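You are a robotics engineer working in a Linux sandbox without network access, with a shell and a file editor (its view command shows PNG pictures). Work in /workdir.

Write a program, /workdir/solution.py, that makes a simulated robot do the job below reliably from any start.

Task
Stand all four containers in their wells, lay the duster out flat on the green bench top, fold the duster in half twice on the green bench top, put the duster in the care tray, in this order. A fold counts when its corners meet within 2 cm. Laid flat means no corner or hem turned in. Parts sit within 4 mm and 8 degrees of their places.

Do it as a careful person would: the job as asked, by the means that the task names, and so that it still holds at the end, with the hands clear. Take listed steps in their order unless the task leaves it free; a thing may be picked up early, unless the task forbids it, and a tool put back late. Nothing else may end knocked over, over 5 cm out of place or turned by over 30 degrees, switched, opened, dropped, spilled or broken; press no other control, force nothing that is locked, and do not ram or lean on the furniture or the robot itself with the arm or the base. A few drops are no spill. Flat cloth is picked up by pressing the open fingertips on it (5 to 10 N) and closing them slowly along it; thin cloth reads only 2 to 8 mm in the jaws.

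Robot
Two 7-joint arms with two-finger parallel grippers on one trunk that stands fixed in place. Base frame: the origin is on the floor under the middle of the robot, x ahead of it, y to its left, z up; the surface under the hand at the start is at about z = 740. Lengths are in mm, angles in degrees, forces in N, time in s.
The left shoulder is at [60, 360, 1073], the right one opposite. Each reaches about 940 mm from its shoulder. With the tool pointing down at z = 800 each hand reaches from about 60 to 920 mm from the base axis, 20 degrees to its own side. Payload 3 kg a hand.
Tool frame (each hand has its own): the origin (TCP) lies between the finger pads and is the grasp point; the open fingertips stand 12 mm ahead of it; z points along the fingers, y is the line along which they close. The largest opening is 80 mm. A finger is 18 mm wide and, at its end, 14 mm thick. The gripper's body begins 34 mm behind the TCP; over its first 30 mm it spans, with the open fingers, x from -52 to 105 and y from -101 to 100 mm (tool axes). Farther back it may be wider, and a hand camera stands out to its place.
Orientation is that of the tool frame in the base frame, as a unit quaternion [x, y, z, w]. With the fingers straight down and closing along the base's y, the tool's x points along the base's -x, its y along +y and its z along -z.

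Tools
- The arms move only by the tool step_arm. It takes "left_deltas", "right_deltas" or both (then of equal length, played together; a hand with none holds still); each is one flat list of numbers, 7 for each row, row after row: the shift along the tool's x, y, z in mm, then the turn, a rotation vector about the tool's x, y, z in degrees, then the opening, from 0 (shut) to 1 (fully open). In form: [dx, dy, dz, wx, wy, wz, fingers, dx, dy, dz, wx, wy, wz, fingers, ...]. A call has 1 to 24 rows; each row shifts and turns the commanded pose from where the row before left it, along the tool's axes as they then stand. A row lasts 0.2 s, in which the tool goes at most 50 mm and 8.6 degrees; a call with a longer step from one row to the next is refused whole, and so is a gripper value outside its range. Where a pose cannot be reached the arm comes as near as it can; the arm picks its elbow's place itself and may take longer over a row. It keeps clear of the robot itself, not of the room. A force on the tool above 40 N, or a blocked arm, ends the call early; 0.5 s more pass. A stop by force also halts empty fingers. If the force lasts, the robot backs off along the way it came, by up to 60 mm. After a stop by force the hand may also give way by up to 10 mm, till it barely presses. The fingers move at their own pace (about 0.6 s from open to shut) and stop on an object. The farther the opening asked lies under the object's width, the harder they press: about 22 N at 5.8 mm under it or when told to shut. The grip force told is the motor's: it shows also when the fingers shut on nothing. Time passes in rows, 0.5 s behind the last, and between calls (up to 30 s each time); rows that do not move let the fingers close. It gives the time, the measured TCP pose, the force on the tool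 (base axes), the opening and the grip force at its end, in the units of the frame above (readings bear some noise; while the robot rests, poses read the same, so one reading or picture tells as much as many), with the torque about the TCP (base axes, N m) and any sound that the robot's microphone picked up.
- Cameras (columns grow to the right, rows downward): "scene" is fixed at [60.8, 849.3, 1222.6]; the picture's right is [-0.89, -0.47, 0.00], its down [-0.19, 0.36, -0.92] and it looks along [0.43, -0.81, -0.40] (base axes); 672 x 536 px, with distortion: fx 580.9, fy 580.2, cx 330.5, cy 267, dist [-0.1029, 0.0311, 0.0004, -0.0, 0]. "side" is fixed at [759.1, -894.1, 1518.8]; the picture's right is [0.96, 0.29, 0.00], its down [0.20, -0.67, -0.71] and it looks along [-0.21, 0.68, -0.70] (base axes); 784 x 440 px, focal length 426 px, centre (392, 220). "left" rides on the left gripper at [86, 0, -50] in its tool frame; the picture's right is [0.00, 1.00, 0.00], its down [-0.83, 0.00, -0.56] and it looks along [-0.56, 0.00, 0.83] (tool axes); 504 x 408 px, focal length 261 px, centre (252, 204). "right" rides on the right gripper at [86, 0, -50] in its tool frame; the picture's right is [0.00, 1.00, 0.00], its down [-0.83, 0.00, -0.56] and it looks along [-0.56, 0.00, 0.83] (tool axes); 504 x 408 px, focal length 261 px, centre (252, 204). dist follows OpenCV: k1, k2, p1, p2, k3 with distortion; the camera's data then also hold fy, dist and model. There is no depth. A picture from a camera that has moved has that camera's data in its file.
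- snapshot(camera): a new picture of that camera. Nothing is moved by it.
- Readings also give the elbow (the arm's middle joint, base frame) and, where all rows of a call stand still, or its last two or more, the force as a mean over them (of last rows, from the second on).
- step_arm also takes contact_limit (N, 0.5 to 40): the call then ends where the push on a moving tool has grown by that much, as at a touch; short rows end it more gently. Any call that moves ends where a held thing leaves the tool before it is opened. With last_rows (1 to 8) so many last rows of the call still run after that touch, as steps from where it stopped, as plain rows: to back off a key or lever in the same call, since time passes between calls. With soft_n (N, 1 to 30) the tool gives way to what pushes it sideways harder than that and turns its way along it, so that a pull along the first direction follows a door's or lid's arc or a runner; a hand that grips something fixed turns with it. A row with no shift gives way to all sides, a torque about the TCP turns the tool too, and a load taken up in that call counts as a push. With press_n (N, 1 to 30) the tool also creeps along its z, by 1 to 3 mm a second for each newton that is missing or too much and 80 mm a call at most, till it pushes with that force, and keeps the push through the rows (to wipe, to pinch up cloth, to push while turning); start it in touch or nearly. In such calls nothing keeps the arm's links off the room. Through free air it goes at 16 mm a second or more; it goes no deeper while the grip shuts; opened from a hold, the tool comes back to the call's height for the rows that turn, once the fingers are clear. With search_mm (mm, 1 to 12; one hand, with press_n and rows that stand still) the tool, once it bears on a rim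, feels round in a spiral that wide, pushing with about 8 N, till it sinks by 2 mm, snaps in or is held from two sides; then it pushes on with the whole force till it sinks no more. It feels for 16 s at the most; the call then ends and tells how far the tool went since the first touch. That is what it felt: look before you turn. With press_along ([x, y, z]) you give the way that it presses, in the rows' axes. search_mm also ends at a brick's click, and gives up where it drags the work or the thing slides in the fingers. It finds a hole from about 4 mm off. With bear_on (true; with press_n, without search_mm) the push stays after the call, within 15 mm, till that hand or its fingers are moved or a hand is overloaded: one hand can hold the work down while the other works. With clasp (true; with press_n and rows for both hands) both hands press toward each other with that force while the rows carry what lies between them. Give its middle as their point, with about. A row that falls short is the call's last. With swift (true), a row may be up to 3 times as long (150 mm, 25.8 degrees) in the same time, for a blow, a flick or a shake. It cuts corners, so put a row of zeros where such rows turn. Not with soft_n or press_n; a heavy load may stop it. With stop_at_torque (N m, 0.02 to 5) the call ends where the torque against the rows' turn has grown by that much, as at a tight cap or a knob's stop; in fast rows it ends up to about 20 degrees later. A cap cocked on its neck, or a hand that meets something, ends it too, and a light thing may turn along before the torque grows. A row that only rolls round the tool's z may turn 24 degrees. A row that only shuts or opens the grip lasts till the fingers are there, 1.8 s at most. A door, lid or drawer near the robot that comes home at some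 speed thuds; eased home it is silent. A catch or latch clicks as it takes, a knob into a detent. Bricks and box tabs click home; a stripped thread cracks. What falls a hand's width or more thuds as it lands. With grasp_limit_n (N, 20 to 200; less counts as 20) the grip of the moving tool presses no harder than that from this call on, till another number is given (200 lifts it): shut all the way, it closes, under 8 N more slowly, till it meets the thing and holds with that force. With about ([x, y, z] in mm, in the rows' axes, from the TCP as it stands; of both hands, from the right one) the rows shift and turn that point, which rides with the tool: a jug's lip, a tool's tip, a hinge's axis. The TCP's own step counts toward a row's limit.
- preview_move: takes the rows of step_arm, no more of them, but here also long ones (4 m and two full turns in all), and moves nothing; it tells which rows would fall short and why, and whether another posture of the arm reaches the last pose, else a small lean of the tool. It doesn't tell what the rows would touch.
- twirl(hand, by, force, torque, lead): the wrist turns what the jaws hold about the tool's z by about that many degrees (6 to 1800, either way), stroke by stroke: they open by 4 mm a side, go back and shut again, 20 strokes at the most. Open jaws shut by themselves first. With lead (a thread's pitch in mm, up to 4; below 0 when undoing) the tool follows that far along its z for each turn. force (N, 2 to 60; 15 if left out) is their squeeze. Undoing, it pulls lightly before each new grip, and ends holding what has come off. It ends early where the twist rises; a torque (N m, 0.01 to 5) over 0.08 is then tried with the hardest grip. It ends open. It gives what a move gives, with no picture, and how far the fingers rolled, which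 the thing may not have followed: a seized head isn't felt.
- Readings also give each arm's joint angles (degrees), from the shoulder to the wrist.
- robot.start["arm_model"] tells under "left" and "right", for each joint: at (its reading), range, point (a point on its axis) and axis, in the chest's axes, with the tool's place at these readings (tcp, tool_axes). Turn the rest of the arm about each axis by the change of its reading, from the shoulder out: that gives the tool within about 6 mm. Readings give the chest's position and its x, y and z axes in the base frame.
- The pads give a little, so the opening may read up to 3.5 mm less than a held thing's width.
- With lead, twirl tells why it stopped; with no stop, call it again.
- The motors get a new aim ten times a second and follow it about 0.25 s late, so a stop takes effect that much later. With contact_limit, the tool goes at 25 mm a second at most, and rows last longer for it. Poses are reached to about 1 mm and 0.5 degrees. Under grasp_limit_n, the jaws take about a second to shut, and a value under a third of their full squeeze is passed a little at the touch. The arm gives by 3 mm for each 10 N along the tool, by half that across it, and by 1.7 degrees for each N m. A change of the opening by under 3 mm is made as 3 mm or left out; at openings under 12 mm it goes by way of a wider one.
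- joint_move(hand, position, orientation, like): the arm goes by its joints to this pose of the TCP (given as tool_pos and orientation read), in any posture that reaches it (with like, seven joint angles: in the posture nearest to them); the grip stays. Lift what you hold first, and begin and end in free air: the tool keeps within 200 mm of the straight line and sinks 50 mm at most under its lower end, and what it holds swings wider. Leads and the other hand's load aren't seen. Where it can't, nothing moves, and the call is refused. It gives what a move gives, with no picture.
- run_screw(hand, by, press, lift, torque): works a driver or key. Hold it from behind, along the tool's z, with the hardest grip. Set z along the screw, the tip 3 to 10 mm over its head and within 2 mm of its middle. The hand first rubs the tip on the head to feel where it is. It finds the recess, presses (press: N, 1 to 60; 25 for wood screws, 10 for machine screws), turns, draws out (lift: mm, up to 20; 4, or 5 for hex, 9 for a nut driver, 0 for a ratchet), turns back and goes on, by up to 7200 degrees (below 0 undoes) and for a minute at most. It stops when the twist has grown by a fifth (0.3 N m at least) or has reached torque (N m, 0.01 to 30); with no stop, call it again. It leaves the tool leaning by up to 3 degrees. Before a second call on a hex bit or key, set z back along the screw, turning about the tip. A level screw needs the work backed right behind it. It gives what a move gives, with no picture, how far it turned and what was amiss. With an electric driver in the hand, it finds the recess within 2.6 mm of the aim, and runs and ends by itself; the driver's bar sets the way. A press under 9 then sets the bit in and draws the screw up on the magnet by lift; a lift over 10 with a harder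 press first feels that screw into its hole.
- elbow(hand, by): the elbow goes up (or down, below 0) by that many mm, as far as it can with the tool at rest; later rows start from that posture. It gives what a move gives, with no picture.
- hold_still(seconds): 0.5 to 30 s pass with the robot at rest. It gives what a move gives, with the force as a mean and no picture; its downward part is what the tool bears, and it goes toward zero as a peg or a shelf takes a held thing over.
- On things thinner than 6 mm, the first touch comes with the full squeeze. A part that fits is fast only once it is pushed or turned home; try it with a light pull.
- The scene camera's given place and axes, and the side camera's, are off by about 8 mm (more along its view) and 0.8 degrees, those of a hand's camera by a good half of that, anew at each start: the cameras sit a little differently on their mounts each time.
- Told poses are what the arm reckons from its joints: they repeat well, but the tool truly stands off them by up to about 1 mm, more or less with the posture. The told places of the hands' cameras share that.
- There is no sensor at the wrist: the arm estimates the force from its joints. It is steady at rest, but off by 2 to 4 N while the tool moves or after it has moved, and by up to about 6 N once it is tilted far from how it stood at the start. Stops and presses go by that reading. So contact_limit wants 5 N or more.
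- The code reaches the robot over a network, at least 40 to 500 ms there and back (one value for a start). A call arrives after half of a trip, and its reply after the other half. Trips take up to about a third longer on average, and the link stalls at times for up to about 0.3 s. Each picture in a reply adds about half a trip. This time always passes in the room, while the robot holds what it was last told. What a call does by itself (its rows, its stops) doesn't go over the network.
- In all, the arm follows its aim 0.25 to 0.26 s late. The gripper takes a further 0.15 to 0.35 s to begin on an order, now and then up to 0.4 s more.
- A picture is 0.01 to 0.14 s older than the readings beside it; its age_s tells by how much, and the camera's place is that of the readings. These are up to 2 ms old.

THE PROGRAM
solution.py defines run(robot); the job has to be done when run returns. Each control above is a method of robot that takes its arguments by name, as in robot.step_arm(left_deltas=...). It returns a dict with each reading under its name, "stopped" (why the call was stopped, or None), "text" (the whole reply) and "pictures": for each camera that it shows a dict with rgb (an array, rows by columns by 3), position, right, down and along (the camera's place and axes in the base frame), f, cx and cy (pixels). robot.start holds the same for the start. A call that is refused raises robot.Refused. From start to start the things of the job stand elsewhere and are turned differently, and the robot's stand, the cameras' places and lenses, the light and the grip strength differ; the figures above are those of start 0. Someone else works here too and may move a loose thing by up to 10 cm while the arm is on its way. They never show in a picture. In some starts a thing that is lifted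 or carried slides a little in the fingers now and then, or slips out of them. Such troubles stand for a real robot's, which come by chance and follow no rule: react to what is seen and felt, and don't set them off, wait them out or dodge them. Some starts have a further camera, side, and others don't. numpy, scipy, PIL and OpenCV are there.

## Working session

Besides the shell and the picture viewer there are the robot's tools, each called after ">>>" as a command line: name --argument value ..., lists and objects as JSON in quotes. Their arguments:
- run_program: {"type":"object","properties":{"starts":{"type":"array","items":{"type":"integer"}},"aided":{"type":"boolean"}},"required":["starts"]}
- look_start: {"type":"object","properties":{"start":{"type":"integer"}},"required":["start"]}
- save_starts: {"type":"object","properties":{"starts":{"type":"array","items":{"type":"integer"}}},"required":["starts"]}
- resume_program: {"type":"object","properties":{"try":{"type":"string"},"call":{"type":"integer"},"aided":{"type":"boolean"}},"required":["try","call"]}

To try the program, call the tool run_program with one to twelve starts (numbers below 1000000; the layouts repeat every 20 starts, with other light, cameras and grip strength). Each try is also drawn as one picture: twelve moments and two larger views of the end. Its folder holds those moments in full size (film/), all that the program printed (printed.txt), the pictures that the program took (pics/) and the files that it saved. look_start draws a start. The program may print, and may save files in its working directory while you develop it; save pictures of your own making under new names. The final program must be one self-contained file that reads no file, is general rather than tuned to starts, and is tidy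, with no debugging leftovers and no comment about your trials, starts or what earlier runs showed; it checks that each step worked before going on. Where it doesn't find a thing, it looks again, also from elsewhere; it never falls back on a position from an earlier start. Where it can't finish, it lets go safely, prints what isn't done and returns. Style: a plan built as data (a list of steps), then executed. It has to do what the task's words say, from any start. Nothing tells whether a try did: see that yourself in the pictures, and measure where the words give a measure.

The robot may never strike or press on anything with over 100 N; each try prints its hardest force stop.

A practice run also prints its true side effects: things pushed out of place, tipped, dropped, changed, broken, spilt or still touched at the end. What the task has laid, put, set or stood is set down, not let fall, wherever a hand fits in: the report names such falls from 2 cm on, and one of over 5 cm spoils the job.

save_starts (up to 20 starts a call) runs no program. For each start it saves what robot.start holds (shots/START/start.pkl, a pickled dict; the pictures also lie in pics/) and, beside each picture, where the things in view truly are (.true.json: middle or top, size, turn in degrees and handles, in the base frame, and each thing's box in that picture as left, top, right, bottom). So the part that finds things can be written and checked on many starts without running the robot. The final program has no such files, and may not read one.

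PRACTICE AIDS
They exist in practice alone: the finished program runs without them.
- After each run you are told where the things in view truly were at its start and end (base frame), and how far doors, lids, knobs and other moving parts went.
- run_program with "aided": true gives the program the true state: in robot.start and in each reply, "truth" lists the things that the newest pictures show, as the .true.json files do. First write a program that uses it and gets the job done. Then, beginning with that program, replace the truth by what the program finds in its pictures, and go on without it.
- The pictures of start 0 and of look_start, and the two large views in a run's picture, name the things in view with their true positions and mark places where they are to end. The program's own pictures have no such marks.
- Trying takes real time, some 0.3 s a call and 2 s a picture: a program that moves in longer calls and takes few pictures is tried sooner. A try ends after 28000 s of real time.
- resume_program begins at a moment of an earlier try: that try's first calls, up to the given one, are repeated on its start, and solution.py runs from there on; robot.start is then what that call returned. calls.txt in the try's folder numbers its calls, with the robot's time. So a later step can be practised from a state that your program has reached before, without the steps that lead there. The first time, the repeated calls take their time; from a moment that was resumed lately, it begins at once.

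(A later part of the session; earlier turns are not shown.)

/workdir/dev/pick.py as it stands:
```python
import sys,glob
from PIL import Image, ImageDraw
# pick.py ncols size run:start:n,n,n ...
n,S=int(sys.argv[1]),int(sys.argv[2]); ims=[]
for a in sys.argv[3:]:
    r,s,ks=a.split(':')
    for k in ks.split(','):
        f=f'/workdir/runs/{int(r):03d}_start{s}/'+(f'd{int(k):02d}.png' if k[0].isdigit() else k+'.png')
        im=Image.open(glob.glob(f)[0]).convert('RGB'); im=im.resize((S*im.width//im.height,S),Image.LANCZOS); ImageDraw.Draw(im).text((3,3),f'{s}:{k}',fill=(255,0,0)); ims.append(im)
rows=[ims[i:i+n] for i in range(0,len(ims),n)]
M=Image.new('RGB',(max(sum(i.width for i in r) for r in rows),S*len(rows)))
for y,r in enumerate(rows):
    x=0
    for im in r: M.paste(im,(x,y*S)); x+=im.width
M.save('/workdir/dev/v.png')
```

```bash
cd /workdir; cat src/h_duster.py
```

```text
# ---------------------------------------------------------------- laying the duster flat

def pinch_pose(job, hand, spot, ridge):
    z = BENCH_Z + (20 if job.tray.distance(spot) > 0 else 36)
    return leaning(hand, Pose(at(spot, z), attitude(wrap(heading(ridge), -65 * SIDE[hand], 180)), PINCH_OPENING))


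def can_pinch(job, spots, sightings=()):
    """Whether the hands reach these pinches nearly upright, on the bench, and close clear of the tray and the containers."""
    obstacles = job.obstacles(sightings)
    for hand, (spot, ridge) in spots.items():
        pose = pinch_pose(job, hand, spot, ridge)
        fingers = spot + np.outer((-1, 1), across(ridge) * (PINCH_OPENING / 2 + 4))
        if (pose.attitude.apply(-UP)[2] < 0.99 or stretch(hand, pose) < WRIST_FOLDED or SIDE[hand] * spot[1] < -250
                or fingers[:, 0].min() < job.front or fingers[:, 1].max() > job.end
                or min(job.clearance(replace(pose, opening=opening), obstacles) for opening in (0, 32, PINCH_OPENING)) < 8):
            return False
    return True


def pinch(job, spots):
    """Pinch up a ridge of cloth with each hand, hand -> (spot, direction of the ridge), and lift it a little."""
    if not can_pinch(job, spots):
        raise Setback("there is no room to pinch the duster there")
    poses = {hand: pinch_pose(job, hand, *spot) for hand, spot in spots.items()}
    job.travel({hand: leaning(hand, pose.shifted(UP * HOVER)) for hand, pose in poses.items()})
    job.move({hand: [pose.shifted(UP * 15), pose] for hand, pose in poses.items()}, step=30, rest=1)
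    job.shut_pressing(spots, 8)
    job.rise(spots, 24, step=8)
    keep_hold(job, spots)


def keep_hold(job, hands):
    if not all(job.holds(hand) for hand in hands):
        raise Setback("the duster is not between the fingers")


def release(job, hands):
    job.move({hand: [Pose(opening=FULL_OPENING)] for hand in hands}, rest=2, slack=np.inf)
    job.rise(hands, HOVER, step=25)


def abreast(middle, span, z, angle=0, tilt=0, lean=0):
    """Both hands side by side, their cameras outward; tilt swings the fingers ahead, lean toward each other."""
    return {hand: leaning(hand, Pose(at(middle + towards(angle + 90) * SIDE[hand] * span / 2, z),
                                     turn("z", angle) * turn("y", -tilt) * attitude(-90 * SIDE[hand], lean))) for hand in HANDS}


def move_abreast(job, stations, **options):
    job.move({hand: [station[hand] for station in stations] for hand in HANDS}, **options)


def draw(job, span, stops, **options):
    """Carry the duster between the hands through stops (distance from the front edge, height over the bench).

    Close to the robot the fingers point back, which keeps the wrists away from the shoulders.
    """
    move_abreast(job, [abreast(np.array([job.front + inward, job.middle_y(260)]), span, BENCH_Z + height,
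                               tilt=np.interp(job.front + inward, (200, 340), (-35, 0))) for inward, height in stops], **options)


def lay(job, way, span, short):
    """Hang the duster between the hands and draw it over the bench, away from the robot (way 1) or toward it (-1).

    Going away, it is drawn up over the front edge, which wipes out what is turned in.
    The hands stop so far short of where a flat duster's hem is to lie.
    """
    hem = max(30, 335 - job.front) if way < 0 else CLOTH_SIDE + np.interp(job.front, (400, 490), (50, 28))
    first, second = ((hem + 370, 295), (hem + 345, 270)) if way < 0 else ((-35, 295), (-35, 225))
    draw(job, span, [first], step=30, rest=3, slack=40)
    keep_hold(job, HANDS)
    draw(job, span, [second, (hem - way * 140, 70), (hem - way * (short - 26), 42)], step=22, rest=1)
    draw(job, span, [(hem - way * (short - 24), 31), (hem - way * short, 18)], step=6, rest=1)
    job.duster_at = np.array([job.front + hem - way * CLOTH_SIDE / 2, job.middle_y(260)])


def lay_from_hem(job, hem):
    way = np.sign(hem.outward[0])
    pinch(job, hem.pinches)
    span = norm(job.place("left") - job.place("right")) - 3
    job.rise(HANDS, 100)
    lay(job, way, span, 125)
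    smooth_off(job, way)


def smooth_off(job, way):
    """Pull the held hem out along the bench, and stroke the pinched ridges flat while letting go."""
    for force, rows, moving, pull, openings in ((5, 9, (3, 8), 50, (0, 0)), (6, 11, (2, 8), 40, (0, 72))):
        shares = np.interp(range(rows), moving, (0, 1))
        job.play({hand: [replace(job.pose(hand).shifted([way * pull * share, 0, 0]), opening=np.interp(share, (0, 1), openings))
                         for share in shares] for hand in HANDS}, press_n=force)
    release(job, HANDS)


def slide(job, course, grips, z, force):
    """Slide the duster under open fingertips along a course of (x, y, angle); grips: hand -> (offset, yaw) on it."""
    def pose(hand, station):
        offset, yaw = grips[hand]
        return Pose(at(station, z) + turn("z", station[2]).apply(at(offset, 0)), attitude(station[2] + yaw), PINCH_OPENING)

    if min(job.clearance(pose(hand, station), job.obstacles()) for hand in grips for station in course[::4]) < 8:
        raise Setback("there is no room to slide the duster")
    job.travel({hand: leaning(hand, pose(hand, course[0]).shifted(UP * 90)) for hand in grips})
    job.move({hand: [pose(hand, course[0])] for hand in grips}, step=35, rest=1)
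    job.play({hand: [pose(hand, station) for station in (*course[:1].repeat(7, 0), *course)] for hand in grips}, press_n=force)
    job.rise(grips, 90)
    job.duster_at = course[-1, :2]


def straight(start, start_angle, end, end_angle):
    return np.linspace([*start, start_angle], [*end, end_angle], 17)


def turn_duster(job, cloth, by):
    """Slide the duster to the free middle of the bench, and turn it by this angle."""
    side = towards(90 - by / 2)
    for radius in range(120, 90, -5):
        fingers = cloth.middle + np.array([radius * side * sign + across(side) * 34 * way for sign in (1, -1) for way in (1, -1)])
        if cloth.depth(fingers).min() > 4:
            break
    grips = {hand: (SIDE[hand] * side * radius, -by / 2 - SIDE[hand] * 90) for hand in HANDS}
    slide(job, straight(cloth.middle, 0, (max(job.front + 185, 490), job.middle_y(260)), by), grips, BENCH_Z + 22, 5)


def facing(hand, place, pitch, opening=None, yaw=90):
    """The hand with its camera below it, pointing at the other hand (yaw 90) or ahead (yaw 0)."""
    return Pose(np.array(place, float), attitude(-SIDE[hand] * yaw, pitch), opening)


def hanging_pose(job, hand, yaw=90):
    return facing(hand, [min(max(job.front + 120, 570), job.wall - 240), 0, HANGING_Z], 40, yaw=yaw)


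def hang_up(job, cloth):
    """Pinch the duster near one of its ends, sparing its corners, and hold it up; gives the hand."""
    worth = norm(cloth.outline - cloth.middle) + job.chance.normal(0, 20, 2) @ unit(cloth.outline - cloth.middle).T
    for corner in cloth.corners():
        worth -= np.maximum(70 - norm(cloth.outline - cloth.outline[corner]), 0) * 2
    for tip in cloth.outline[np.argsort(-worth)[::6]]:
        for hand, spot in product(HANDS, cloth.tip_pinches(tip)[:3]):
            if can_pinch(job, {hand: spot}):
                job.park(OTHER[hand])
                pinch(job, {hand: spot})
                job.go(hand, Pose(at(job.place(hand), 1000)), hanging_pose(job, hand), step=35, rest=3)
                return hand
    raise Setback("there is no room to pinch the duster")


def silhouette(job, holder):
    """The hanging duster as the free hand's camera has it now, as points in the upright plane that faces that hand."""
    return carve([job.picture(OTHER[holder])], job.place(holder) - UP * 260, (150, 0, 230), 3)


def see_hanging(job, holder):
    """Points that fill the lower end of the hanging duster, as the free hand sees it from three places."""
    keep_hold(job, [holder])
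    hand, top = OTHER[holder], job.place(holder)
    job.travel({hand: facing(hand, top + [-30, SIDE[hand] * 260, -290], 70, FULL_OPENING)}, rest=1)
    views = [job.picture(hand)]
    rough = lowest(carve(views, top - UP * 260, (150, 0, 230), 3))
    if rough[2] > top[2] - 130:
        raise Setback("the duster hangs in a lump")
    for way in (-1, 1):
        job.go(hand, facing(hand, rough + [110 * way, SIDE[hand] * 170, 85], 75, yaw=90 + 15 * way), rest=1, slack=np.inf)
        views.append(job.picture(hand))
    return carve(views, rough + UP * 20, (90, 120, 80), 2)


def take_in_air(job, hand, spot):
    """Come in level from the side and shut the fingers on the hanging duster; tells whether they hold it."""
    before = facing(hand, spot + [0, SIDE[hand] * 110, 0], 90, FULL_OPENING)
    job.go(hand, before)
    job.go(hand, Pose(spot), step=20, rest=1)
    job.go(hand, Pose(opening=0), rest=2)
    if not job.holds(hand):
        job.go(hand, Pose(opening=FULL_OPENING), before)
    return job.holds(hand)


def hand_over(job, holder, shape):
    """Take the lowest tip, which is a corner, with the free hand and let the duster hang from that; gives who holds it."""
    hand, top, tip = OTHER[holder], job.place(holder), lowest(shape)
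    if not take_in_air(job, hand, layer(shape[norm(shape - tip) < 45], tip[2] + 17).mean(0)):
        return holder
    span = max(norm(top - tip) - 40, 180)
    job.move({each: [facing(each, top + [0, SIDE[each] * span / 2, -140], 55)] for each in HANDS}, step=30)
    job.go(holder, Pose(opening=FULL_OPENING), rest=2)
    job.move({holder: [facing(holder, top + [-30, SIDE[holder] * 330, -170], 60)], hand: [hanging_pose(job, hand)]}, step=35, rest=3)
    return hand


def turn_edge_on(job, holder):
    """Turn the hanging duster so that its lowest corner looks narrowest to the free hand."""
    hand, widths = OTHER[holder], {}
    job.travel({hand: facing(hand, job.place(holder) + [-30, SIDE[hand] * 260, -240], 60, FULL_OPENING)})
    for yaw in (70, 42, 14, -14, -42):
        job.go(holder, hanging_pose(job, holder, yaw), rest=4)
        points = silhouette(job, holder)
        widths[yaw] = np.ptp(layer(points, lowest(points)[2] + 50)[:, 0])
    job.go(holder, hanging_pose(job, holder, min(widths, key=widths.get)), rest=5)


def take_hem_beside_tip(job, holder):
    """Take a hem of the hanging duster a hand's width above its lowest corner.

    Gives how far apart the hands are to be for the duster to be taut between them.
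    """
    hand = OTHER[holder]
    turn_edge_on(job, holder)
    for aside in (60, 30, 0):
        shape = see_hanging(job, holder)
        tip = lowest(shape)
        low, high = np.percentile(layer(shape, tip[2] + 90)[:, 0], (0, 100))
        leeway = max((high - low) / 2 - 30, 0)
        spot = np.array([np.clip(tip[0], (low + high) / 2 - leeway, (low + high) / 2 + leeway), tip[1] + SIDE[hand] * aside, tip[2] + 90])
        if take_in_air(job, hand, spot):
            return np.hypot(CLOTH_SIDE, CLOTH_SIDE - norm(spot - tip)) - 36
    raise Setback("no hem of the hanging duster could be taken")


def spread_out(job, cloth):
    """Let the crumpled duster hang from a corner, take it by a hem as well, and lay it out so that a whole hem shows."""
    holder = hang_up(job, cloth)
    for tries in range(8):
        shape = see_hanging(job, holder)
        if tries and job.place(holder)[2] - lowest(shape)[2] > HANGS_FROM_CORNER:
            break
        holder = hand_over(job, holder, shape)
    span = take_hem_beside_tip(job, holder)
    move_abreast(job, [abreast(job.place(holder)[:2], span, 1150)], step=30, rest=2)
    lay(job, 1, span, 60)
    release(job, HANDS)


def polish(job, cloth, in_vain):
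    """Lay a duster that is nearly flat anew from its far hem; if that was in vain, turn its worst corner to the front.

    Tells whether it was laid anew.
    """
    box = cloth.box(0)
    worst, hem = np.argmax([norm(cloth.outline - corner).min() for corner in box.corners]), cloth.hem(*box.corners[1:3])
    if in_vain and worst in (1, 2):
        turn_duster(job, cloth, (-85, 85)[worst - 1])
    elif hem and can_pinch(job, hem.pinches):
        lay_from_hem(job, hem)
        return True
    else:
        turn_duster(job, cloth, -box.angle)
    return False


def use_hem(job, cloth, hems, in_vain):
    """Lay the duster out from a hem that runs across the bench; if there is none or that was in vain, turn another across.

    Tells whether it was laid anew.
    """
    handy = [hem for hem in hems if hem.runs_across and can_pinch(job, hem.pinches)]
    lengthwise = [hem for hem in hems if not hem.runs_across]
    if handy and not (in_vain and lengthwise):
        lay_from_hem(job, handy[0])
        return True
    askew = heading((lengthwise or hems)[0].outward)
    askew = askew if abs(askew) < 105 else wrap(askew, 0, 180)
    turn_duster(job, cloth, -np.sign(askew) * np.clip(abs(askew) - 15, 0, 85))
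    return False


def flatten(job):
    """Lay the duster out from a hem until it is a full square; spread it out first wherever no hem shows."""
    best, idle, laid = 0, 0, False
    for _ in range(15):
        cloth = job.see_duster()
        if cloth.lies_flat():
            return
        share, hems = cloth.area / CLOTH_SIDE ** 2, cloth.hems()
        best, idle = max(best, share), 0 if share > best + 0.05 else idle + 1
        if share > 0.9 and idle < 9:
            laid = polish(job, cloth, laid and idle)
        elif hems and share > 0.5 and idle <= (4 if share > 0.7 else 1):
            laid = use_hem(job, cloth, hems, laid and idle)
        else:
            spread_out(job, cloth)
            best, laid = 0, False
    raise Setback("the duster will not lie flat")


# ---------------------------------------------------------------- folding the duster

def see_strip(job):
    cloth = job.see_duster()
    for box in (cloth.box(0), cloth.box(90)):
        if box.measures(CLOTH_SIDE + 3, CLOTH_SIDE / 2 + 1, 9) and box.stray < 9 and box.blunt < 9 and cloth.is_smooth():
            return box
    raise Unfolded("the duster is not neatly folded in half")


def see_packet(job, z=BENCH_Z + 4):
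    cloth = job.see_duster("right", z)
    box = cloth.box(job.packet_angle)
    if not (box.measures(CLOTH_SIDE / 2 + 2, CLOTH_SIDE / 2 + 2, 13) and box.stray < 11 and box.blunt < 14 and cloth.is_smooth()):
        raise Unfolded("the duster is not neatly folded in four")
    return box


def fold_in_half(job):
    """Lift the duster by its middle line, let both halves hang over the bench's edge, and draw them back onto it."""
    cloth = job.see_duster()
    if not cloth.lies_flat():
        raise Unfolded("the duster no longer lies flat")
    near_right, far_right, far_left, near_left = cloth.box(0).corners
    ends = {"left": (near_left + far_left) / 2, "right": (near_right + far_right) / 2}
    ridge = unit(ends["left"] - ends["right"])
    pinch(job, {hand: (ends[hand] - ridge * SIDE[hand] * 13, ridge) for hand in HANDS})
    span = norm(job.place("left") - job.place("right"))
    job.rise(HANDS, BENCH_Z + 177 - job.place("left")[2])
    draw(job, span, [(-35, 177), (-35, 117)], step=30, rest=1)
    keep_hold(job, HANDS)
    draw(job, span, [(75, 107), (175, 38), (215, 22)], step=25, rest=1)
    job.move({hand: [Pose(opening=36)] for hand in HANDS}, rest=1)
    draw(job, span, [(227, 70)], step=15)
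    job.duster_at = np.array([job.front + 140, job.middle_y(260)])
    see_strip(job)


def scoop(job, hands, tip_height):
    """Take the hems that overhang the bench's edge, with one finger under them; hands: hand -> (y, upright attitude)."""
    tilt = turn("y", -SCOOP_TILT)

    def pose(hand, inward, height, width=FULL_OPENING, opening=FULL_OPENING):
        lower_fingertip = np.array([job.front + inward, hands[hand][0], BENCH_Z + height])
        return Pose(lower_fingertip + tilt.apply([width / 2, 0, FINGERTIP]), tilt * hands[hand][1], opening)

    def above(hand, inward, aside, height, angle):
        y, rotation = hands[hand]
        return Pose(np.array([job.front + inward, y + SIDE[hand] * aside, BENCH_Z + height]), turn("y", -angle) * rotation, FULL_OPENING)

    job.travel({hand: above(hand, 60, 93, 160, 0) for hand in hands})
    for hand in hands:
        job.change_posture(hand, above(hand, 120, 33, 150, 10), ELBOW_AHEAD_JOINTS)
    job.move({hand: [above(hand, 55, 0, 110, 15), above(hand, 10, 0, 75, 20), pose(hand, -35, 50), pose(hand, -35, -19)]
              for hand in hands}, step=30, rest=1)
    job.move({hand: [pose(hand, -17, -19), pose(hand, -3, 2), pose(hand, 1, tip_height)] for hand in hands}, step=6, rest=1)
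    for _ in range(3):
        width, rows = min(job.width(hand) for hand in hands), np.arange(11)
        closing = list(zip(np.interp(rows, (1, 9), (width, 3)), np.interp(rows, (-1, 7), (width, 0))))
        if not job.play({hand: [pose(hand, 1, tip_height, *widths) for widths in closing] for hand in hands}):
            break
    keep_hold(job, hands)


def line_up_strip(job):
    """Turn the strip to point away from the robot, its open side to the left and its near end over the edge."""
    for _ in range(5):
        box, y = see_strip(job), job.middle_y(190)
        overhang = job.front - box.corners[[0, 3], 0].mean()
        if abs(box.angle) < 2.5 and abs(overhang - STRIP_OVERHANG) < 3 and abs(box.middle[1] - y) < 30:
            return box
        grips = {hand: (SIDE[hand] * np.array([110, 52]), -180 * (hand == "left")) for hand in HANDS}
        goal = np.array([job.front + box.lengths.mean() / 2 - STRIP_OVERHANG, y])
        slide(job, straight(box.middle, box.angle, goal, 0), grips, BENCH_Z + 19, 5)
    raise Setback("the folded duster could not be lined up")


def fold_again(job):
    """Take the strip's near end with both hands, carry it over, and lay it on the far end."""
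    near_right, far_right, far_left, near_left = line_up_strip(job).corners
    y, span = (near_left[1] + near_right[1]) / 2, 134

    def stations(*stops):
        return [abreast(np.array([job.front + inward, y]), span, BENCH_Z + height, tilt=tilt, lean=8) for inward, height, tilt in stops]

    scoop(job, {hand: (y + SIDE[hand] * span / 2, attitude(-90 * SIDE[hand], 8)) for hand in HANDS}, 7)
    move_abreast(job, stations((10, 75, 15), (55, 110, 10), (135, 120, 0), (166, 110, 0), (196, 92, 0)), step=20, rest=1)
    keep_hold(job, HANDS)

    seen = {hand: Cloth(job.picture(hand), BENCH_Z + 3) for hand in HANDS}
    corners = {hand: cloth.farthest(cloth.outline @ [1, SIDE[hand]] - 1000 * (cloth.outline[:, 0] < job.place(hand)[0] + 30))
               for hand, cloth in seen.items()}
    hem = corners["left"] - corners["right"]
    angle = heading(hem) - 90
    if abs(norm(hem) - CLOTH_SIDE / 2) > 20 or abs(angle) > 15 or seen["left"].notch(corners["left"]) > 4:
        raise Unfolded("the duster's far end does not lie straight")
    middle = (corners["left"] + corners["right"]) / 2 + [0, 3]

    def before_hem(short, height, opening=0):
        poses = abreast(middle - towards(angle) * short, span, BENCH_Z + height, angle, lean=8)
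        return {hand: replace(pose, opening=opening) for hand, pose in poses.items()}

    move_abreast(job, [before_hem(64, 75), before_hem(42, 48), before_hem(34, 30)], step=15, rest=1)
    move_abreast(job, [before_hem(34, 30, 16)], rest=2)
    move_abreast(job, [before_hem(14, 30, 44), before_hem(-11, 32, 44), before_hem(-15, 60, 44)], step=9)      # strokes the hem over
    job.rise(HANDS, 60, step=20)
    move_abreast(job, [abreast(np.array([job.front + 160, y]), 320, BENCH_Z + 160, lean=8)])
    job.park("left")
    job.duster_at, job.packet_angle = middle - [CLOTH_SIDE / 4, 0], 0
    see_packet(job)


def line_up_packet(job):
    """Turn the folded duster so that the side with all four hems overhangs the bench's edge.

    It is steered round a bend with its loose corners ahead, so that the top layer is drawn taut rather than pushed back.
    """
    for _ in range(5):
        box = see_packet(job)
        overhang = job.front - box.corners[[2, 3], 0].mean()
        if abs(box.angle - 90) < 5 and abs(overhang - PACKET_OVERHANG) < 3.5 and abs(box.middle[1] - job.middle_y(220, 90)) < 45:
            return box
        angles = np.linspace(box.angle, 90, 17)
        bend = box.middle + 70 * (towards(angles - 25).T - towards(box.angle - 25))
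        goal = job.front + box.widths.mean() / 2 - PACKET_OVERHANG, job.middle_y(220, np.clip(bend[-1, 1], 70, 110))
        course = np.vstack([np.c_[bend, angles], straight(bend[-1], 90, goal, 90)[2::2]])
        slide(job, course, {"right": (np.zeros(2), -90)}, BENCH_Z + 24, 4)
        job.packet_angle = 90
    raise Setback("the folded duster could not be lined up")


def way_to_tray(job, y, offset):
    """Poses that draw the folded duster from the bench's edge over the tray's rim and down to its bed.

    The hand holds it so far from its middle; close to the robot the fingers point back, which keeps the arm off the trunk.
    """
    def pose(xy, height, angle, tilt=SCOOP_TILT):
        back = np.interp(xy[0], (370, 430), (14, 0)) * (angle > 62)
        return Pose(at(xy, BENCH_Z + height), turn("y", back) * turn("z", angle) * turn("y", -tilt) * attitude(90))

    def over_tray(sideways, height, tilt=SCOOP_TILT):
        return pose(job.tray.spot(TRAY_BED + [-offset, sideways]), height, job.tray.angle + 83, tilt)

    return [pose([job.front, y], 60, 0), pose([job.front + 25, y - 40], 85, 25), pose([job.front + 85, y - 115], 95, 60),
            pose([job.front + 130, y - 190], 95, 85), over_tray(160, 95), over_tray(0, 85), over_tray(-40, 60), over_tray(-55, 38, 15)]


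def lay_in_tray(job):
    """Take the folded duster by its hems, near its loose corners, and draw it into the tray."""
    job.park("left")
    job.see_tray()
    if job.tray.distance(see_packet(job).middle) > 0:
        offset = 30
        y = line_up_packet(job).corners[[2, 3], 1].mean() + offset
        scoop(job, {"right": (y, attitude(90))}, 10)
        job.go("right", *way_to_tray(job, y, offset), step=20, rest=1)
        keep_hold(job, ["right"])
        job.go("right", Pose(opening=56), rest=2)
        job.rise(["right"], 100, step=20)
        job.see_tray()
        job.duster_at = job.tray.spot(TRAY_BED)
    box = see_packet(job, TRAY_FLOOR + 4)
    if abs(job.tray.local(box.corners) - TRAY_BED).max() > TRAY_BED_HALF:
        raise Unfolded("the duster does not lie within the tray")


def withdraw(job):
    view = job.see_tray()
    astray = [container.name for container in CONTAINERS if not stands_in_well(job, view, container)]
    for hand in HANDS:
        job.park(hand)
    if astray:
        raise Setback("not seen in the wells: " + ", ".join(astray))
```

```bash
cd /workdir; python3 dev/pick.py 6 300 085:78:7,8,9,10,11,12,13,14,15,16,17,18 085:70:3,4,5,6,7,8 085:71:10,11,12,13,14,15 085:71:23,24,25,26,27,28; grep "cloth" runs/085_start78/log.txt | sed -n 7,12p | cut -c1-260; grep "cloth" runs/085_start70/log.txt | sed -n 3,6p | cut -c1-260; grep "cloth" runs/085_start71/log.txt | sed -n '10,13p;23,29p' | cut -c1-260
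```

```text
  874 #494 cloth 7 flatten whole 1 area 0.93 L [322.7 288.1] W [301.8 310.8] ang 3.5 stray 14.3 blunt 4.6 hems 3 near [38.3 38.5] T (330,-153,2) (647,-137,4) (616,174,5) (338,161,1) sides [317. 313. 278. 314.] max 434 open 0.96 top 22
  919 #509 cloth 8 flatten whole 1 area 0.94 L [324.3 287.8] W [302.  311.8] ang -2.2 stray 14.6 blunt 6.3 hems 3 near [34.1 68.3] T (330,-142,1) (643,-156,2) (643,160,2) (371,172,1) sides [313. 316. 272. 317.] max 435 open 0.95 top 20
  964 #524 cloth 9 flatten whole 1 area 0.93 L [324.2 287.9] W [302.  309.1] ang -1.0 stray 14.1 blunt 6.4 hems 3 near [43.6 70.9] T (340,-145,1) (651,-153,4) (644,163,2) (372,169,1) sides [311. 316. 272. 316.] max 433 open 0.95 top 20
 1009 #539 cloth 10 flatten whole 1 area 0.94 L [324.9 288. ] W [302.6 310. ] ang -2.4 stray 14.6 blunt 6.3 hems 3 near [33.4 68.3] T (329,-140,1) (642,-154,4) (642,161,2) (370,174,1) sides [313. 315. 272. 317.] max 434 open 0.94 top 20
 1053 #554 cloth 11 flatten whole 1 area 0.93 L [323.3 288. ] W [304.  309.2] ang -1.9 stray 14.4 blunt 6.2 hems 3 near [35.  67.2] T (331,-143,1) (644,-154,2) (641,161,2) (369,171,1) sides [313. 315. 272. 316.] max 434 open 0.94 top 20
 1098 #569 cloth 12 flatten whole 1 area 0.93 L [323.7 288.4] W [302.9 309.3] ang -2.7 stray 14.8 blunt 6.9 hems 3 near [32.7 69.2] T (329,-139,1) (643,-154,3) (642,161,2) (372,175,1) sides [314. 315. 270. 317.] max 434 open 0.95 top 20
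  427 #235 cloth 3 flatten whole 1 area 0.92 L [296.4 295.1] W [310.4 312.8] ang -1.1 stray 3.1 blunt 3.4 hems 2 near [22.  25.1] T (512,-125,1) (514,188,1) (788,181,1) (787,-129,4) sides [313. 274. 310. 275.] max 418 open 0.94 top 8
  473 #250 cloth 4 flatten whole 1 area 0.92 L [293.8 284.3] W [316.4 316. ] ang 4.6 stray 8.3 blunt 2.8 hems 2 near [70.4 47.3] T (563,-144,1) (538,173,1) (812,189,1) (839,-120,1) sides [318. 274. 310. 277.] max 420 open 0.93 top 19
  524 #265 cloth 5 flatten whole 1 area 0.93 L [293.7 292.6] W [316.6 313.4] ang 0.2 stray 4.9 blunt 3.7 hems 2 near [69.2 67.3] T (563,-130,1) (559,188,1) (835,186,1) (839,-126,1) sides [318. 276. 312. 276.] max 421 open 0.94 top 17
  576 #280 cloth 6 flatten whole 1 area 0.92 L [295.7 290.6] W [317.  312.5] ang 1.0 stray 6.1 blunt 4.3 hems 2 near [68.3 63.6] T (563,-132,1) (555,186,1) (832,187,1) (837,-124,1) sides [318. 277. 311. 274.] max 419 open 0.93 top 18
  843 #381 cloth 10 flatten whole 1 area 0.97 L [315.3 306.4] W [317.5 307.8] ang 0.1 stray 14.3 blunt 5.3 hems 3 near [41.4 40.7] T (596,-156,1) (287,-155,1) (281,158,1) (597,150,1) sides [309. 313. 316. 306.] max 445 open 0.98 top 20
  891 #396 cloth 11 flatten whole 1 area 0.97 L [319.2 303.5] W [316.4 306.7] ang 1.9 stray 13.4 blunt 5.0 hems 3 near [53.1 42.8] T (611,-152,1) (298,-157,1) (283,154,1) (597,150,1) sides [313. 311. 314. 302.] max 449 open 0.99 top 20
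  939 #411 cloth 12 flatten whole 1 area 0.95 L [305.7 304.3] W [318.7 302.8] ang -1.0 stray 12.2 blunt 6.2 hems 3 near [37.  40.2] T (594,-153,1) (283,-151,1) (282,163,1) (595,148,1) sides [311. 314. 313. 301.] max 444 open 0.98 top 20
  989 #426 cloth 13 flatten whole 1 area 0.95 L [304.9 302.4] W [318.8 303.3] ang -0.6 stray 13.3 blunt 6.3 hems 3 near [37.3 40.2] T (597,-149,1) (283,-151,1) (282,163,1) (595,147,1) sides [314. 314. 313. 296.] max 443 open 0.96 top 20
 1620 #658 cloth 23 flatten whole 1 area 0.99 L [313.4 315.9] W [315.6 314.4] ang 1.1 stray 12.4 blunt 17.3 hems 2 near [42.6 39.1] T (288,-174,1) (282,137,1) (592,147,1) (575,-148,1) sides [311. 310. 295. 288.] max 442 open 1.0 top 9
 1672 #673 cloth 24 flatten whole 1 area 0.99 L [315.4 316. ] W [315.1 315.1] ang 3.0 stray 12.0 blunt 15.8 hems 2 near [53.4 39.9] T (299,-176,1) (283,135,1) (592,155,1) (587,-141,1) sides [311. 310. 296. 290.] max 442 open 1.0 top 8
 1695 #681 cloth 25 flatten whole 1 area 1.00 L [316.2 316.8] W [315.3 315.5] ang 8.6 stray 12.2 blunt 16.2 hems 2 near [118.   67.2] T (311,128,1) (619,175,1) (668,-131,1) (374,-155,1) sides [312. 310. 295. 290.] max 441 open 1.0 top 7
 1749 #696 cloth 26 flatten whole 1 area 1.00 L [316.7 315.3] W [318.6 314. ] ang -3.2 stray 10.2 blunt 15.4 hems 2 near [37.2 55. ] T (299,168,1) (590,134,1) (593,-162,1) (281,-145,1) sides [293. 296. 312. 314.] max 442 open 1.0 top 7
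 1774 #704 cloth 27 flatten whole 1 area 1.00 L [319.9 315. ] W [313.9 314.8] ang -8.7 stray 10.2 blunt 15.5 hems 2 near [ 67.3 118.2] T (312,-128,1) (374,158,1) (668,132,1) (622,-176,1) sides [293. 295. 311. 314.] max 441 open 1.0 top 7
 1821 #719 cloth 28 flatten whole 1 area 0.99 L [315.1 317.1] W [318.6 311.5] ang 0.2 stray 12.3 blunt 16.2 hems 2 near [39.4 39.4] T (285,-159,1) (283,154,1) (592,156,1) (577,-136,1) sides [313. 309. 292. 293.] max 440 open 1.0 top 9
 1844 #727 cloth 29 flatten whole 1 area 1.00 L [315.2 317.6] W [318.1 313.6] ang 6.1 stray 11.3 blunt 16.9 hems 2 near [109.4  72.6] T (317,137,1) (627,168,1) (663,-136,1) (367,-154,1) sides [312. 306. 297. 295.] max 441 open 1.0 top 9
```

View /workdir/dev/v.png

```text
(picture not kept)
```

```bash
cd /workdir; cat src/d_cloth.py
```

```text
# ---------------------------------------------------------------- finding the duster

@dataclass
class Box:
    """A rectangle-like outline; its corners run anticlockwise from the one behind and to the right of its heading."""
    corners: np.ndarray
    stray: float            # how far the outline strays from the four straight sides
    blunt: float            # how far the outline stays from the corners

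    @property
    def middle(self):
        return self.corners.mean(0)

    @property
    def angle(self):
        a, b, c, d = self.corners
        return heading(b + c - a - d - across(c + d - a - b))

    @property
    def lengths(self):
        return norm(self.corners[[1, 2]] - self.corners[[0, 3]])

    @property
    def widths(self):
        return norm(self.corners[[3, 2]] - self.corners[[0, 1]])

    def measures(self, length, width, slack):
        return abs(self.lengths - length).max() < slack and abs(self.widths - width).max() < slack


@dataclass
class Hem:
    outward: np.ndarray
    pinches: dict           # hand -> (spot, direction of the ridge), near its two ends

    @property
    def runs_across(self):
        return abs(self.outward[0]) > 0.5


class Cloth:
    """The duster's outline on the bench, anticlockwise in steps of 2 mm."""

    def __init__(self, view, z=BENCH_Z + 2):
        mask = cv2.morphologyEx(view.masks["yellow"].astype(np.uint8), cv2.MORPH_OPEN, np.ones((3, 3), np.uint8))
        contours = cv2.findContours(mask, cv2.RETR_EXTERNAL, cv2.CHAIN_APPROX_NONE)[0]
        contour = max(contours, key=cv2.contourArea, default=None)
        if contour is None or cv2.contourArea(contour) < 1500:
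            raise Setback("the duster is not in sight")
        pixels = gaussian_filter1d(contour[:, 0] + 0.5, 1.0, axis=0, mode="wrap")
        self.view, self.z = view, z
        self.whole = view.shows(pixels, 4).all() and pixels[:, 1].max() < FINGER_ROW
        normals = unit(across(np.roll(pixels, -2, 0) - np.roll(pixels, 2, 0)))
        found, strength = view.find_edges(pixels, normals, 2)
        pixels = gaussian_filter1d(np.where(strength[:, None] > 4, found, pixels), 1.0, axis=0, mode="wrap")
        points = view.on_plane(np.vstack([pixels, pixels[:1]]), z)
        run = np.r_[0, np.cumsum(norm(np.diff(points, axis=0)))]
        self.outline = np.stack([np.interp(np.arange(0, run[-1], 2), run, points[:, k]) for k in (0, 1)], -1)
        moments = cv2.moments(self.outline.astype(np.float32))
        self.area = moments["m00"]
        self.middle = np.array([moments["m10"], moments["m01"]]) / self.area
        if cv2.contourArea(self.outline.astype(np.float32), True) < 0:
            self.outline = self.outline[::-1]

    def depth(self, points):
        """How far inside the outline the points lie."""
        corner = self.outline.min(0) - 2
        drawing = np.zeros(np.ptp(self.outline, axis=0).astype(int)[::-1] + 5, np.uint8)
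        cv2.fillPoly(drawing, [np.round(self.outline - corner).astype(np.int32)], 1)
        return View.sample(cv2.distanceTransform(drawing, cv2.DIST_L2, 5), points - corner + 0.5) - 0.5

    def farthest(self, scores):
        return self.outline[np.argmax(scores)]

    def notch(self, corner):
        """How deep the outline is notched near this corner, as it is where two layers are staggered."""
        near = self.outline[norm(self.outline - corner) < 45].astype(np.float32)
        return max(cv2.pointPolygonTest(cv2.convexHull(near), point.tolist(), True) for point in near)

    def pinches(self, wish, ridge, within):
        """The pinch (spot, ridge) nearest to wish that has cloth under both fingertips, in a list; empty if there is none."""
        spots = wish + np.stack(np.meshgrid(*[np.arange(-within, within + 1, 2)] * 2), -1).reshape(-1, 2)
        finger = across(ridge) * (PINCH_OPENING / 2 + 2)
        spots = spots[self.depth(np.stack([spots - finger, spots, spots + finger])).min(0) >= 5]
        return [(spot, ridge) for spot in spots[np.argsort(norm(spots - wish))[:1]]]

    def tip_pinches(self, tip):
        """Pinches near this tip of the outline, the nearest first."""
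        inward = heading(self.outline[norm(self.outline - tip) < 60].mean(0) - tip)
        pinches = [(norm(pinch[0] - tip) + abs(skew) / 8, pinch) for skew in (0, 25, -25, 45, -45, 70, -70, 90)
                   for pinch in self.pinches(tip + towards(inward) * 20, towards(inward + skew), 50)]
        return [pinch for _, pinch in sorted(pinches, key=lambda item: item[0])]

    def angles(self, arm):
        """The inner angle at each point of the outline, between the points so many mm before and after it."""
        before, after = (np.roll(self.outline, k * arm // 2, 0) - self.outline for k in (1, -1))
        return (heading(before.T) - heading(after.T)) % 360

    def corners(self):
        sharpness = self.angles(16) + self.angles(40)
        return np.nonzero((sharpness < 250) & (sharpness == minimum_filter1d(sharpness, 31, mode="wrap")))[0]

    def skew(self):
        """How far the outline is from a square corner at each of its points."""
        return abs(self.angles(24) - 90) / 2 + abs(self.angles(60) - 90) / 2

    def straight_run(self, start, way):
        """The points from this one on, anticlockwise (way 1) or clockwise (-1), for as long as the outline runs straight."""
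        arc = np.roll(self.outline, -start, 0)[np.arange(min(200, len(self.outline) // 2)) * way]
        for count in range(len(arc), 10, -1):
            chord, last = arc[count - 1] - arc[0], unit(arc[count - 1] - arc[count - 9])
            if abs((arc[:count] - arc[0]) @ across(unit(chord))).max() < 2 + norm(chord) / 28 and last @ unit(chord) > 0.9:
                break
        return arc[:count]

    def hem(self, first, second):
        """The hem between these ends, if there is cloth for the fingers near both."""
        along = unit(second - first)
        outward = across(along) * np.sign(across(along) @ (first - self.middle))
        wishes = np.array([first + along * 14, second - along * 14]) - outward * (PINCH_OPENING / 2 + 8)
        pinches = {hand: pinch for hand, wish in zip(HANDS, wishes[np.argsort(-wishes[:, 1])]) for pinch in self.pinches(wish, along, 30)}
        return Hem(outward, pinches) if len(pinches) == 2 else None

    def hems(self):
        """Straight hems, the best first: whole ones between square corners, then long stretches from one.

        A corner may poke out across a whole hem.
        """
        skew, found = self.skew(), []
        square = [corner for corner in self.corners() if skew[corner] < 25]
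        for first, second in permutations(square, 2):
            arc = np.roll(self.outline, -first, 0)[:(second - first) % len(self.outline) + 1]
            chord = arc[-1] - arc[0]
            bow = (arc - arc[0]) @ across(unit(chord))
            if -22 < norm(chord) - CLOTH_SIDE < 12 and bow.max() < 18 and bow.min() > (-45 if np.median(abs(bow)) < 6 else -18):
                flaw = abs(norm(chord) - CLOTH_SIDE + 3) + min(abs(bow).max(), 18) + max(skew[first], skew[second])
                found.append((flaw, self.hem(arc[0], arc[-1])))
        for corner, way in product(square, (1, -1)):
            arc = self.straight_run(corner, way)
            length = norm(arc[-1] - arc[0])
            if 215 < length < CLOTH_SIDE + 12 and skew[corner] < 18:
                found.append((30 + skew[corner] + abs(CLOTH_SIDE - length) / 3, self.hem(arc[0], arc[-1])))
        found = sorted((item for item in found if item[1]), key=lambda item: item[0])
        return [hem for flaw, hem in found if flaw < found[0][0] + 12]

    def box(self, near_angle):
        """The four straight sides that fit the outline, headed as nearly along near_angle as they allow."""
        rough = cv2.boxPoints(cv2.minAreaRect(self.outline.astype(np.float32))).astype(float)
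        angle = wrap(heading(rough[1] - rough[0]), near_angle, 90)
        normals = np.stack([towards(angle + 90 * k) for k in (-1, 0, 1, 2)])
        gaps = (rough @ normals.T).max(0) - self.outline @ normals.T
        lines, stray = [], 0.0
        for side in range(4):
            points = self.outline[(gaps.argmin(1) == side) & (gaps[:, side - 1] > 15) & (gaps[:, side - 3] > 15)]
            if len(points) < 5:
                return Box(rough, np.inf, np.inf)
            middle = points.mean(0)
            normal = np.linalg.svd(points - middle, full_matrices=False)[2][1]
            lines.append(np.r_[normal, middle @ normal])
            stray = max(stray, abs((points - middle) @ normal).max())
        pairs = [np.array([lines[side - 1], lines[side]]) for side in range(4)]
        corners = np.array([np.linalg.lstsq(pair[:, :2], pair[:, 2], rcond=None)[0] for pair in pairs])
        return Box(corners, stray, max(norm(self.outline - corner).min() for corner in corners))

    def lies_flat(self):
        box = self.box(0)
        return box.measures(CLOTH_SIDE - 2, CLOTH_SIDE - 2, 10) and box.stray < 9 and box.blunt < 8

    def is_smooth(self):
        """Whether no line shows well within the outline, as the hem of a flap that is turned back would."""
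        grid = self.outline.min(0) + np.stack(np.meshgrid(*map(np.arange, np.ptp(self.outline, axis=0))), -1)
        shade = np.log(self.view.sample(self.view.rgb, self.view.project(at(grid, self.z))).sum(-1) + 1)
        inner = self.depth(grid) > 19
        detail = (cv2.GaussianBlur(shade, (0, 0), 1.5) - cv2.GaussianBlur(shade, (0, 0), 3.5)) * inner
        lines = np.zeros_like(detail)
        for angle in range(0, 180, 15):
            ends = [np.round(10 + way * towards(angle)).astype(int).tolist() for way in (-10, 10)]
            stroke = cv2.line(np.zeros((21, 21), np.float32), *ends, 1)
            lines = np.maximum(lines, abs(cv2.filter2D(detail, -1, stroke / stroke.sum())))
        return np.percentile(lines[inner], 99.5) < 0.026


def carve(views, middle, half, pitch):
    """The points of a grid that lie within the duster's silhouette in every one of these pictures."""
    points = middle + np.stack(np.meshgrid(*[np.arange(-extent, extent + 1, pitch) for extent in half]), -1).reshape(-1, 3)
    for view in views:
        mask = cv2.morphologyEx(view.masks["yellow"].astype(np.uint8), cv2.MORPH_OPEN, np.ones((2, 2), np.uint8))
        count, labels, stats, _ = cv2.connectedComponentsWithStats(cv2.dilate(mask, np.ones((11, 11), np.uint8)))
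        largest = max(range(1, count), key=lambda k: stats[k, 4], default=-1)
        silhouette = cv2.erode((labels == largest).astype(np.uint8), np.ones((9, 9), np.uint8))
        points = points[view.shows(view.project(points))]
        columns, rows = view.project(points).astype(int).T
        points = points[silhouette[rows, columns] > 0]
    if len(points) < 100:
        raise Setback("the hanging duster is not in sight")
    return points


def lowest(points):
    bottom = points[points[:, 2].argmin()]
    return points[(points[:, 2] < bottom[2] + 3) & (norm(points - bottom) < 20)].mean(0)


def layer(points, z):
    gaps = abs(points[:, 2] - z)
    return points[gaps < gaps.min() + 3]
```

```bash
cd /workdir; cat dev/folds.py; cat dev/seq.py; ls runs | sed 's/_start.*//' | uniq -c | tail -22 | tr '\n' ' '; grep -A3 "cloth 2[2578] " runs/085_start71/log.txt | cut -c1-220; grep "cloth 1[4-7] " runs/085_start66/log.txt | cut -c1-250
```

```text
import sys,re,glob,numpy as np
for r in sys.argv[1:]:
  for d in sorted(glob.glob(f'/workdir/runs/{r}_start*'),key=lambda d:int(d.split('start')[-1])):
    try: t=open(d+'/log.txt').read()
    except FileNotFoundError: continue
    last=None
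    for m in re.finditer(r'cloth (\d+) (see_strip|see_packet) .* L (\[.*?\]) W (\[.*?\]) ang ([-\d.]+) stray ([\d.]+) blunt ([\d.]+).* T (\(.*\)) sides',t):
        C=np.array([[int(v) for v in c.split(',')] for c in re.findall(r'\((.*?)\)',m[8])]); key=C[:,:2].round(-1).tolist()
        if last is not None and abs(C-last).max()<3: continue
        last=C; D=np.linalg.norm(C[:,None]-C,axis=-1); D2=np.linalg.norm(C[:,None,:2]-C[:,:2],axis=-1)
        if m[2]=='see_strip':
            P=[(i,j) for i in range(4) for j in range(i) if D[i,j]<100]; s=' '.join(f"{(C[i]-C[j]).tolist()}" for i,j in P)
        else: s=f"spread {D.max():.0f}/{D2.max():.0f} {(C-[*C[:,:2].mean(0).round(),0]).astype(int).tolist()}"
        print(d[14:].replace('_start',':'),m[1],m[2][4:],m[3],m[4],'st',m[6],'bl',m[7],s.replace(', ',','))
import sys,re,glob
for d in sorted(glob.glob(f'/workdir/runs/{sys.argv[1]}_start*'),key=lambda d:int(d.split('start')[-1])):
    t=open(d+'/log.txt').read(); t=t[t.rfind('done: stand the oil'):] if 'done: stand the oil' in t else ''
    o=[]
    for l in t.split('\n'):
        if m:=re.search(r'cloth (\d+) (\w+) .*area ([\d.]+).* hems (\d+).*max (\d+)',l): o.append(f"{m[2][:2]}{m[1]}[{m[5] if m[2]=='trail' else m[3].lstrip('0')}{'h' if int(m[4]) else ''}]")
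        elif m:=re.search(r'(pinched|scooped|caught) \[(.*)\]',l): o.append(m[1][0]+m[2].replace(' ',''))
        elif m:=re.search(r'hang \w+ L (\d+)',l): o.append('H'+m[1])
        elif m:=re.search(r'air \w+ (\w+) ([-\d.]+)',l): o.append('a'+(m[2] if m[1]=='True' else 'X'))
        elif m:=re.search(r'lay (-?1)',l): o.append('L')
        elif 'setback' in l: o.append('!'+('short' if 'short' in l else 'miss' if 'between' in l else 'left' if 'left the' in l else l.split(': ')[1][-14:].replace(' ','_')))
        elif 'done:' in l and 'stand' not in l: o.append('DONE')
    print(d.split('start')[-1]+':',' '.join(o))
      1 064       1 065      12 066       1 067       1 068       1 069       1 070      12 071       3 072       8 073       8 074       3 075       3 076       4 077      12 078       6 079      12 080       1 081       1 082      12 083      12 084      12 085  1570 #643 cloth 22 flatten whole 1 area 0.76 L [260.2 228.9] W [310.3 317.1] ang 12.5 stray 16.5 blunt 17.3 hems 3 near [100.8  64.7] T (350,-152,1) (328,144,4) (521,217,1) (568,-75,1) sides [297. 206. 296. 231.] max 40
 1570 #643 pinch {'left': ([485.0, 194.0], -78), 'right': ([542.0, -66.0], -78)}
 1589 #647   pinched [2.8, 2.8]
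 1591 #648 lay 1.0 span 264 [[-148,-205,-133],[-194,85,-133],[-28,144,-32],[29,-159,-28]]
--
 1695 #681 cloth 25 flatten whole 1 area 1.00 L [316.2 316.8] W [315.3 315.5] ang 8.6 stray 12.2 blunt 16.2 hems 2 near [118.   67.2] T (311,128,1) (619,175,1) (668,-131,1) (374,-155,1) sides [312. 310. 295. 290.] max 44
 1695 #681 pinch {'left': ([584.0, 158.0], 99), 'right': ([628.0, -126.0], 99)}
 1719 #685   pinched [2.4, 2.8]
 1720 #686 lay 1.0 span 284 [[-213,121,-133],[-26,151,-33],[30,-153,-33],[-145,-163,-133]]
--
 1774 #704 cloth 27 flatten whole 1 area 1.00 L [319.9 315. ] W [313.9 314.8] ang -8.7 stray 10.2 blunt 15.5 hems 2 near [ 67.3 118.2] T (312,-128,1) (374,158,1) (668,132,1) (622,-176,1) sides [293. 295. 311. 314.] max 4
 1774 #704 pinch {'left': ([627.0, 125.0], 82), 'right': ([585.0, -159.0], 82)}
 1791 #708   pinched [3.1, 3.1]
 1793 #709 lay 1.0 span 284 [[-212,-126,-132],[-152,162,-132],[24,155,-33],[-26,-151,-32]]
 1821 #719 cloth 28 flatten whole 1 area 0.99 L [315.1 317.1] W [318.6 311.5] ang 0.2 stray 12.3 blunt 16.2 hems 2 near [39.4 39.4] T (285,-159,1) (283,154,1) (592,156,1) (577,-136,1) sides [313. 309. 292. 293.] max 440 
 1821 #719 slide [437.6   0.5   0. ] -> [490.   0. -85.]
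 1842 #725    joint_move left [-4.2, -31.7, -19.8, 149.8, -11.8, 60.8, -75.2] [ 400.3  520.4 1059.6]
 1844 #727 cloth 29 flatten whole 1 area 1.00 L [315.2 317.6] W [318.1 313.6] ang 6.1 stray 11.3 blunt 16.9 hems 2 near [109.4  72.6] T (317,137,1) (627,168,1) (663,-136,1) (367,-154,1) sides [312. 306. 297. 295.] max 44
  869 #420 cloth 14 fold_in_half whole 1 area 0.98 L [312.8 317.9] W [318.  306.7] ang 0.5 stray 3.1 blunt 5.7 hems 4 near [38.8 36.4] T (643,184,1) (331,185,1) (334,-131,4) (641,-120,1) sides [312. 316. 307. 304.] max 441 open 0.99 top 9
  907 #432 cloth 15 see_strip whole 1 area 0.51 L [157.4 158.5] W [324.9 317.8] ang 0.9 stray 3.2 blunt 6.4 hems 2 near [79.  74.2] T (367,189,1) (367,181,3) (375,-133,6) (372,-129,1) sides [  8. 314.   7. 318.] max 322 open 0.51 top 10
  908 #434 cloth 16 see_strip whole 1 area 0.51 L [157.3 158.5] W [324.7 317.6] ang 0.9 stray 2.8 blunt 6.5 hems 2 near [79.1 74.3] T (367,189,1) (367,181,3) (375,-133,6) (372,-129,1) sides [  8. 314.   7. 318.] max 322 open 0.51 top 10
  930 #442 cloth 17 see_strip whole 1 area 0.51 L [320.6 325.6] W [156.8 158.1] ang 0.2 stray 3.9 blunt 5.5 hems 2 near [-15.9 -19. ] T (597,77,1) (589,77,3) (275,73,6) (279,76,1) sides [  8. 314.   7. 318.] max 322 open 0.52 top 10
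```

```bash
cd /workdir; python3 dev/pick.py 6 300 085:66:6,7,10,11,12,13 085:66:15,17,20,23,24,25 085:70:16,17,19,22,25,27 085:61:7,8,10,13,16,17 085:78:2,3,4,5,6,26
```

```text
(no output)
```

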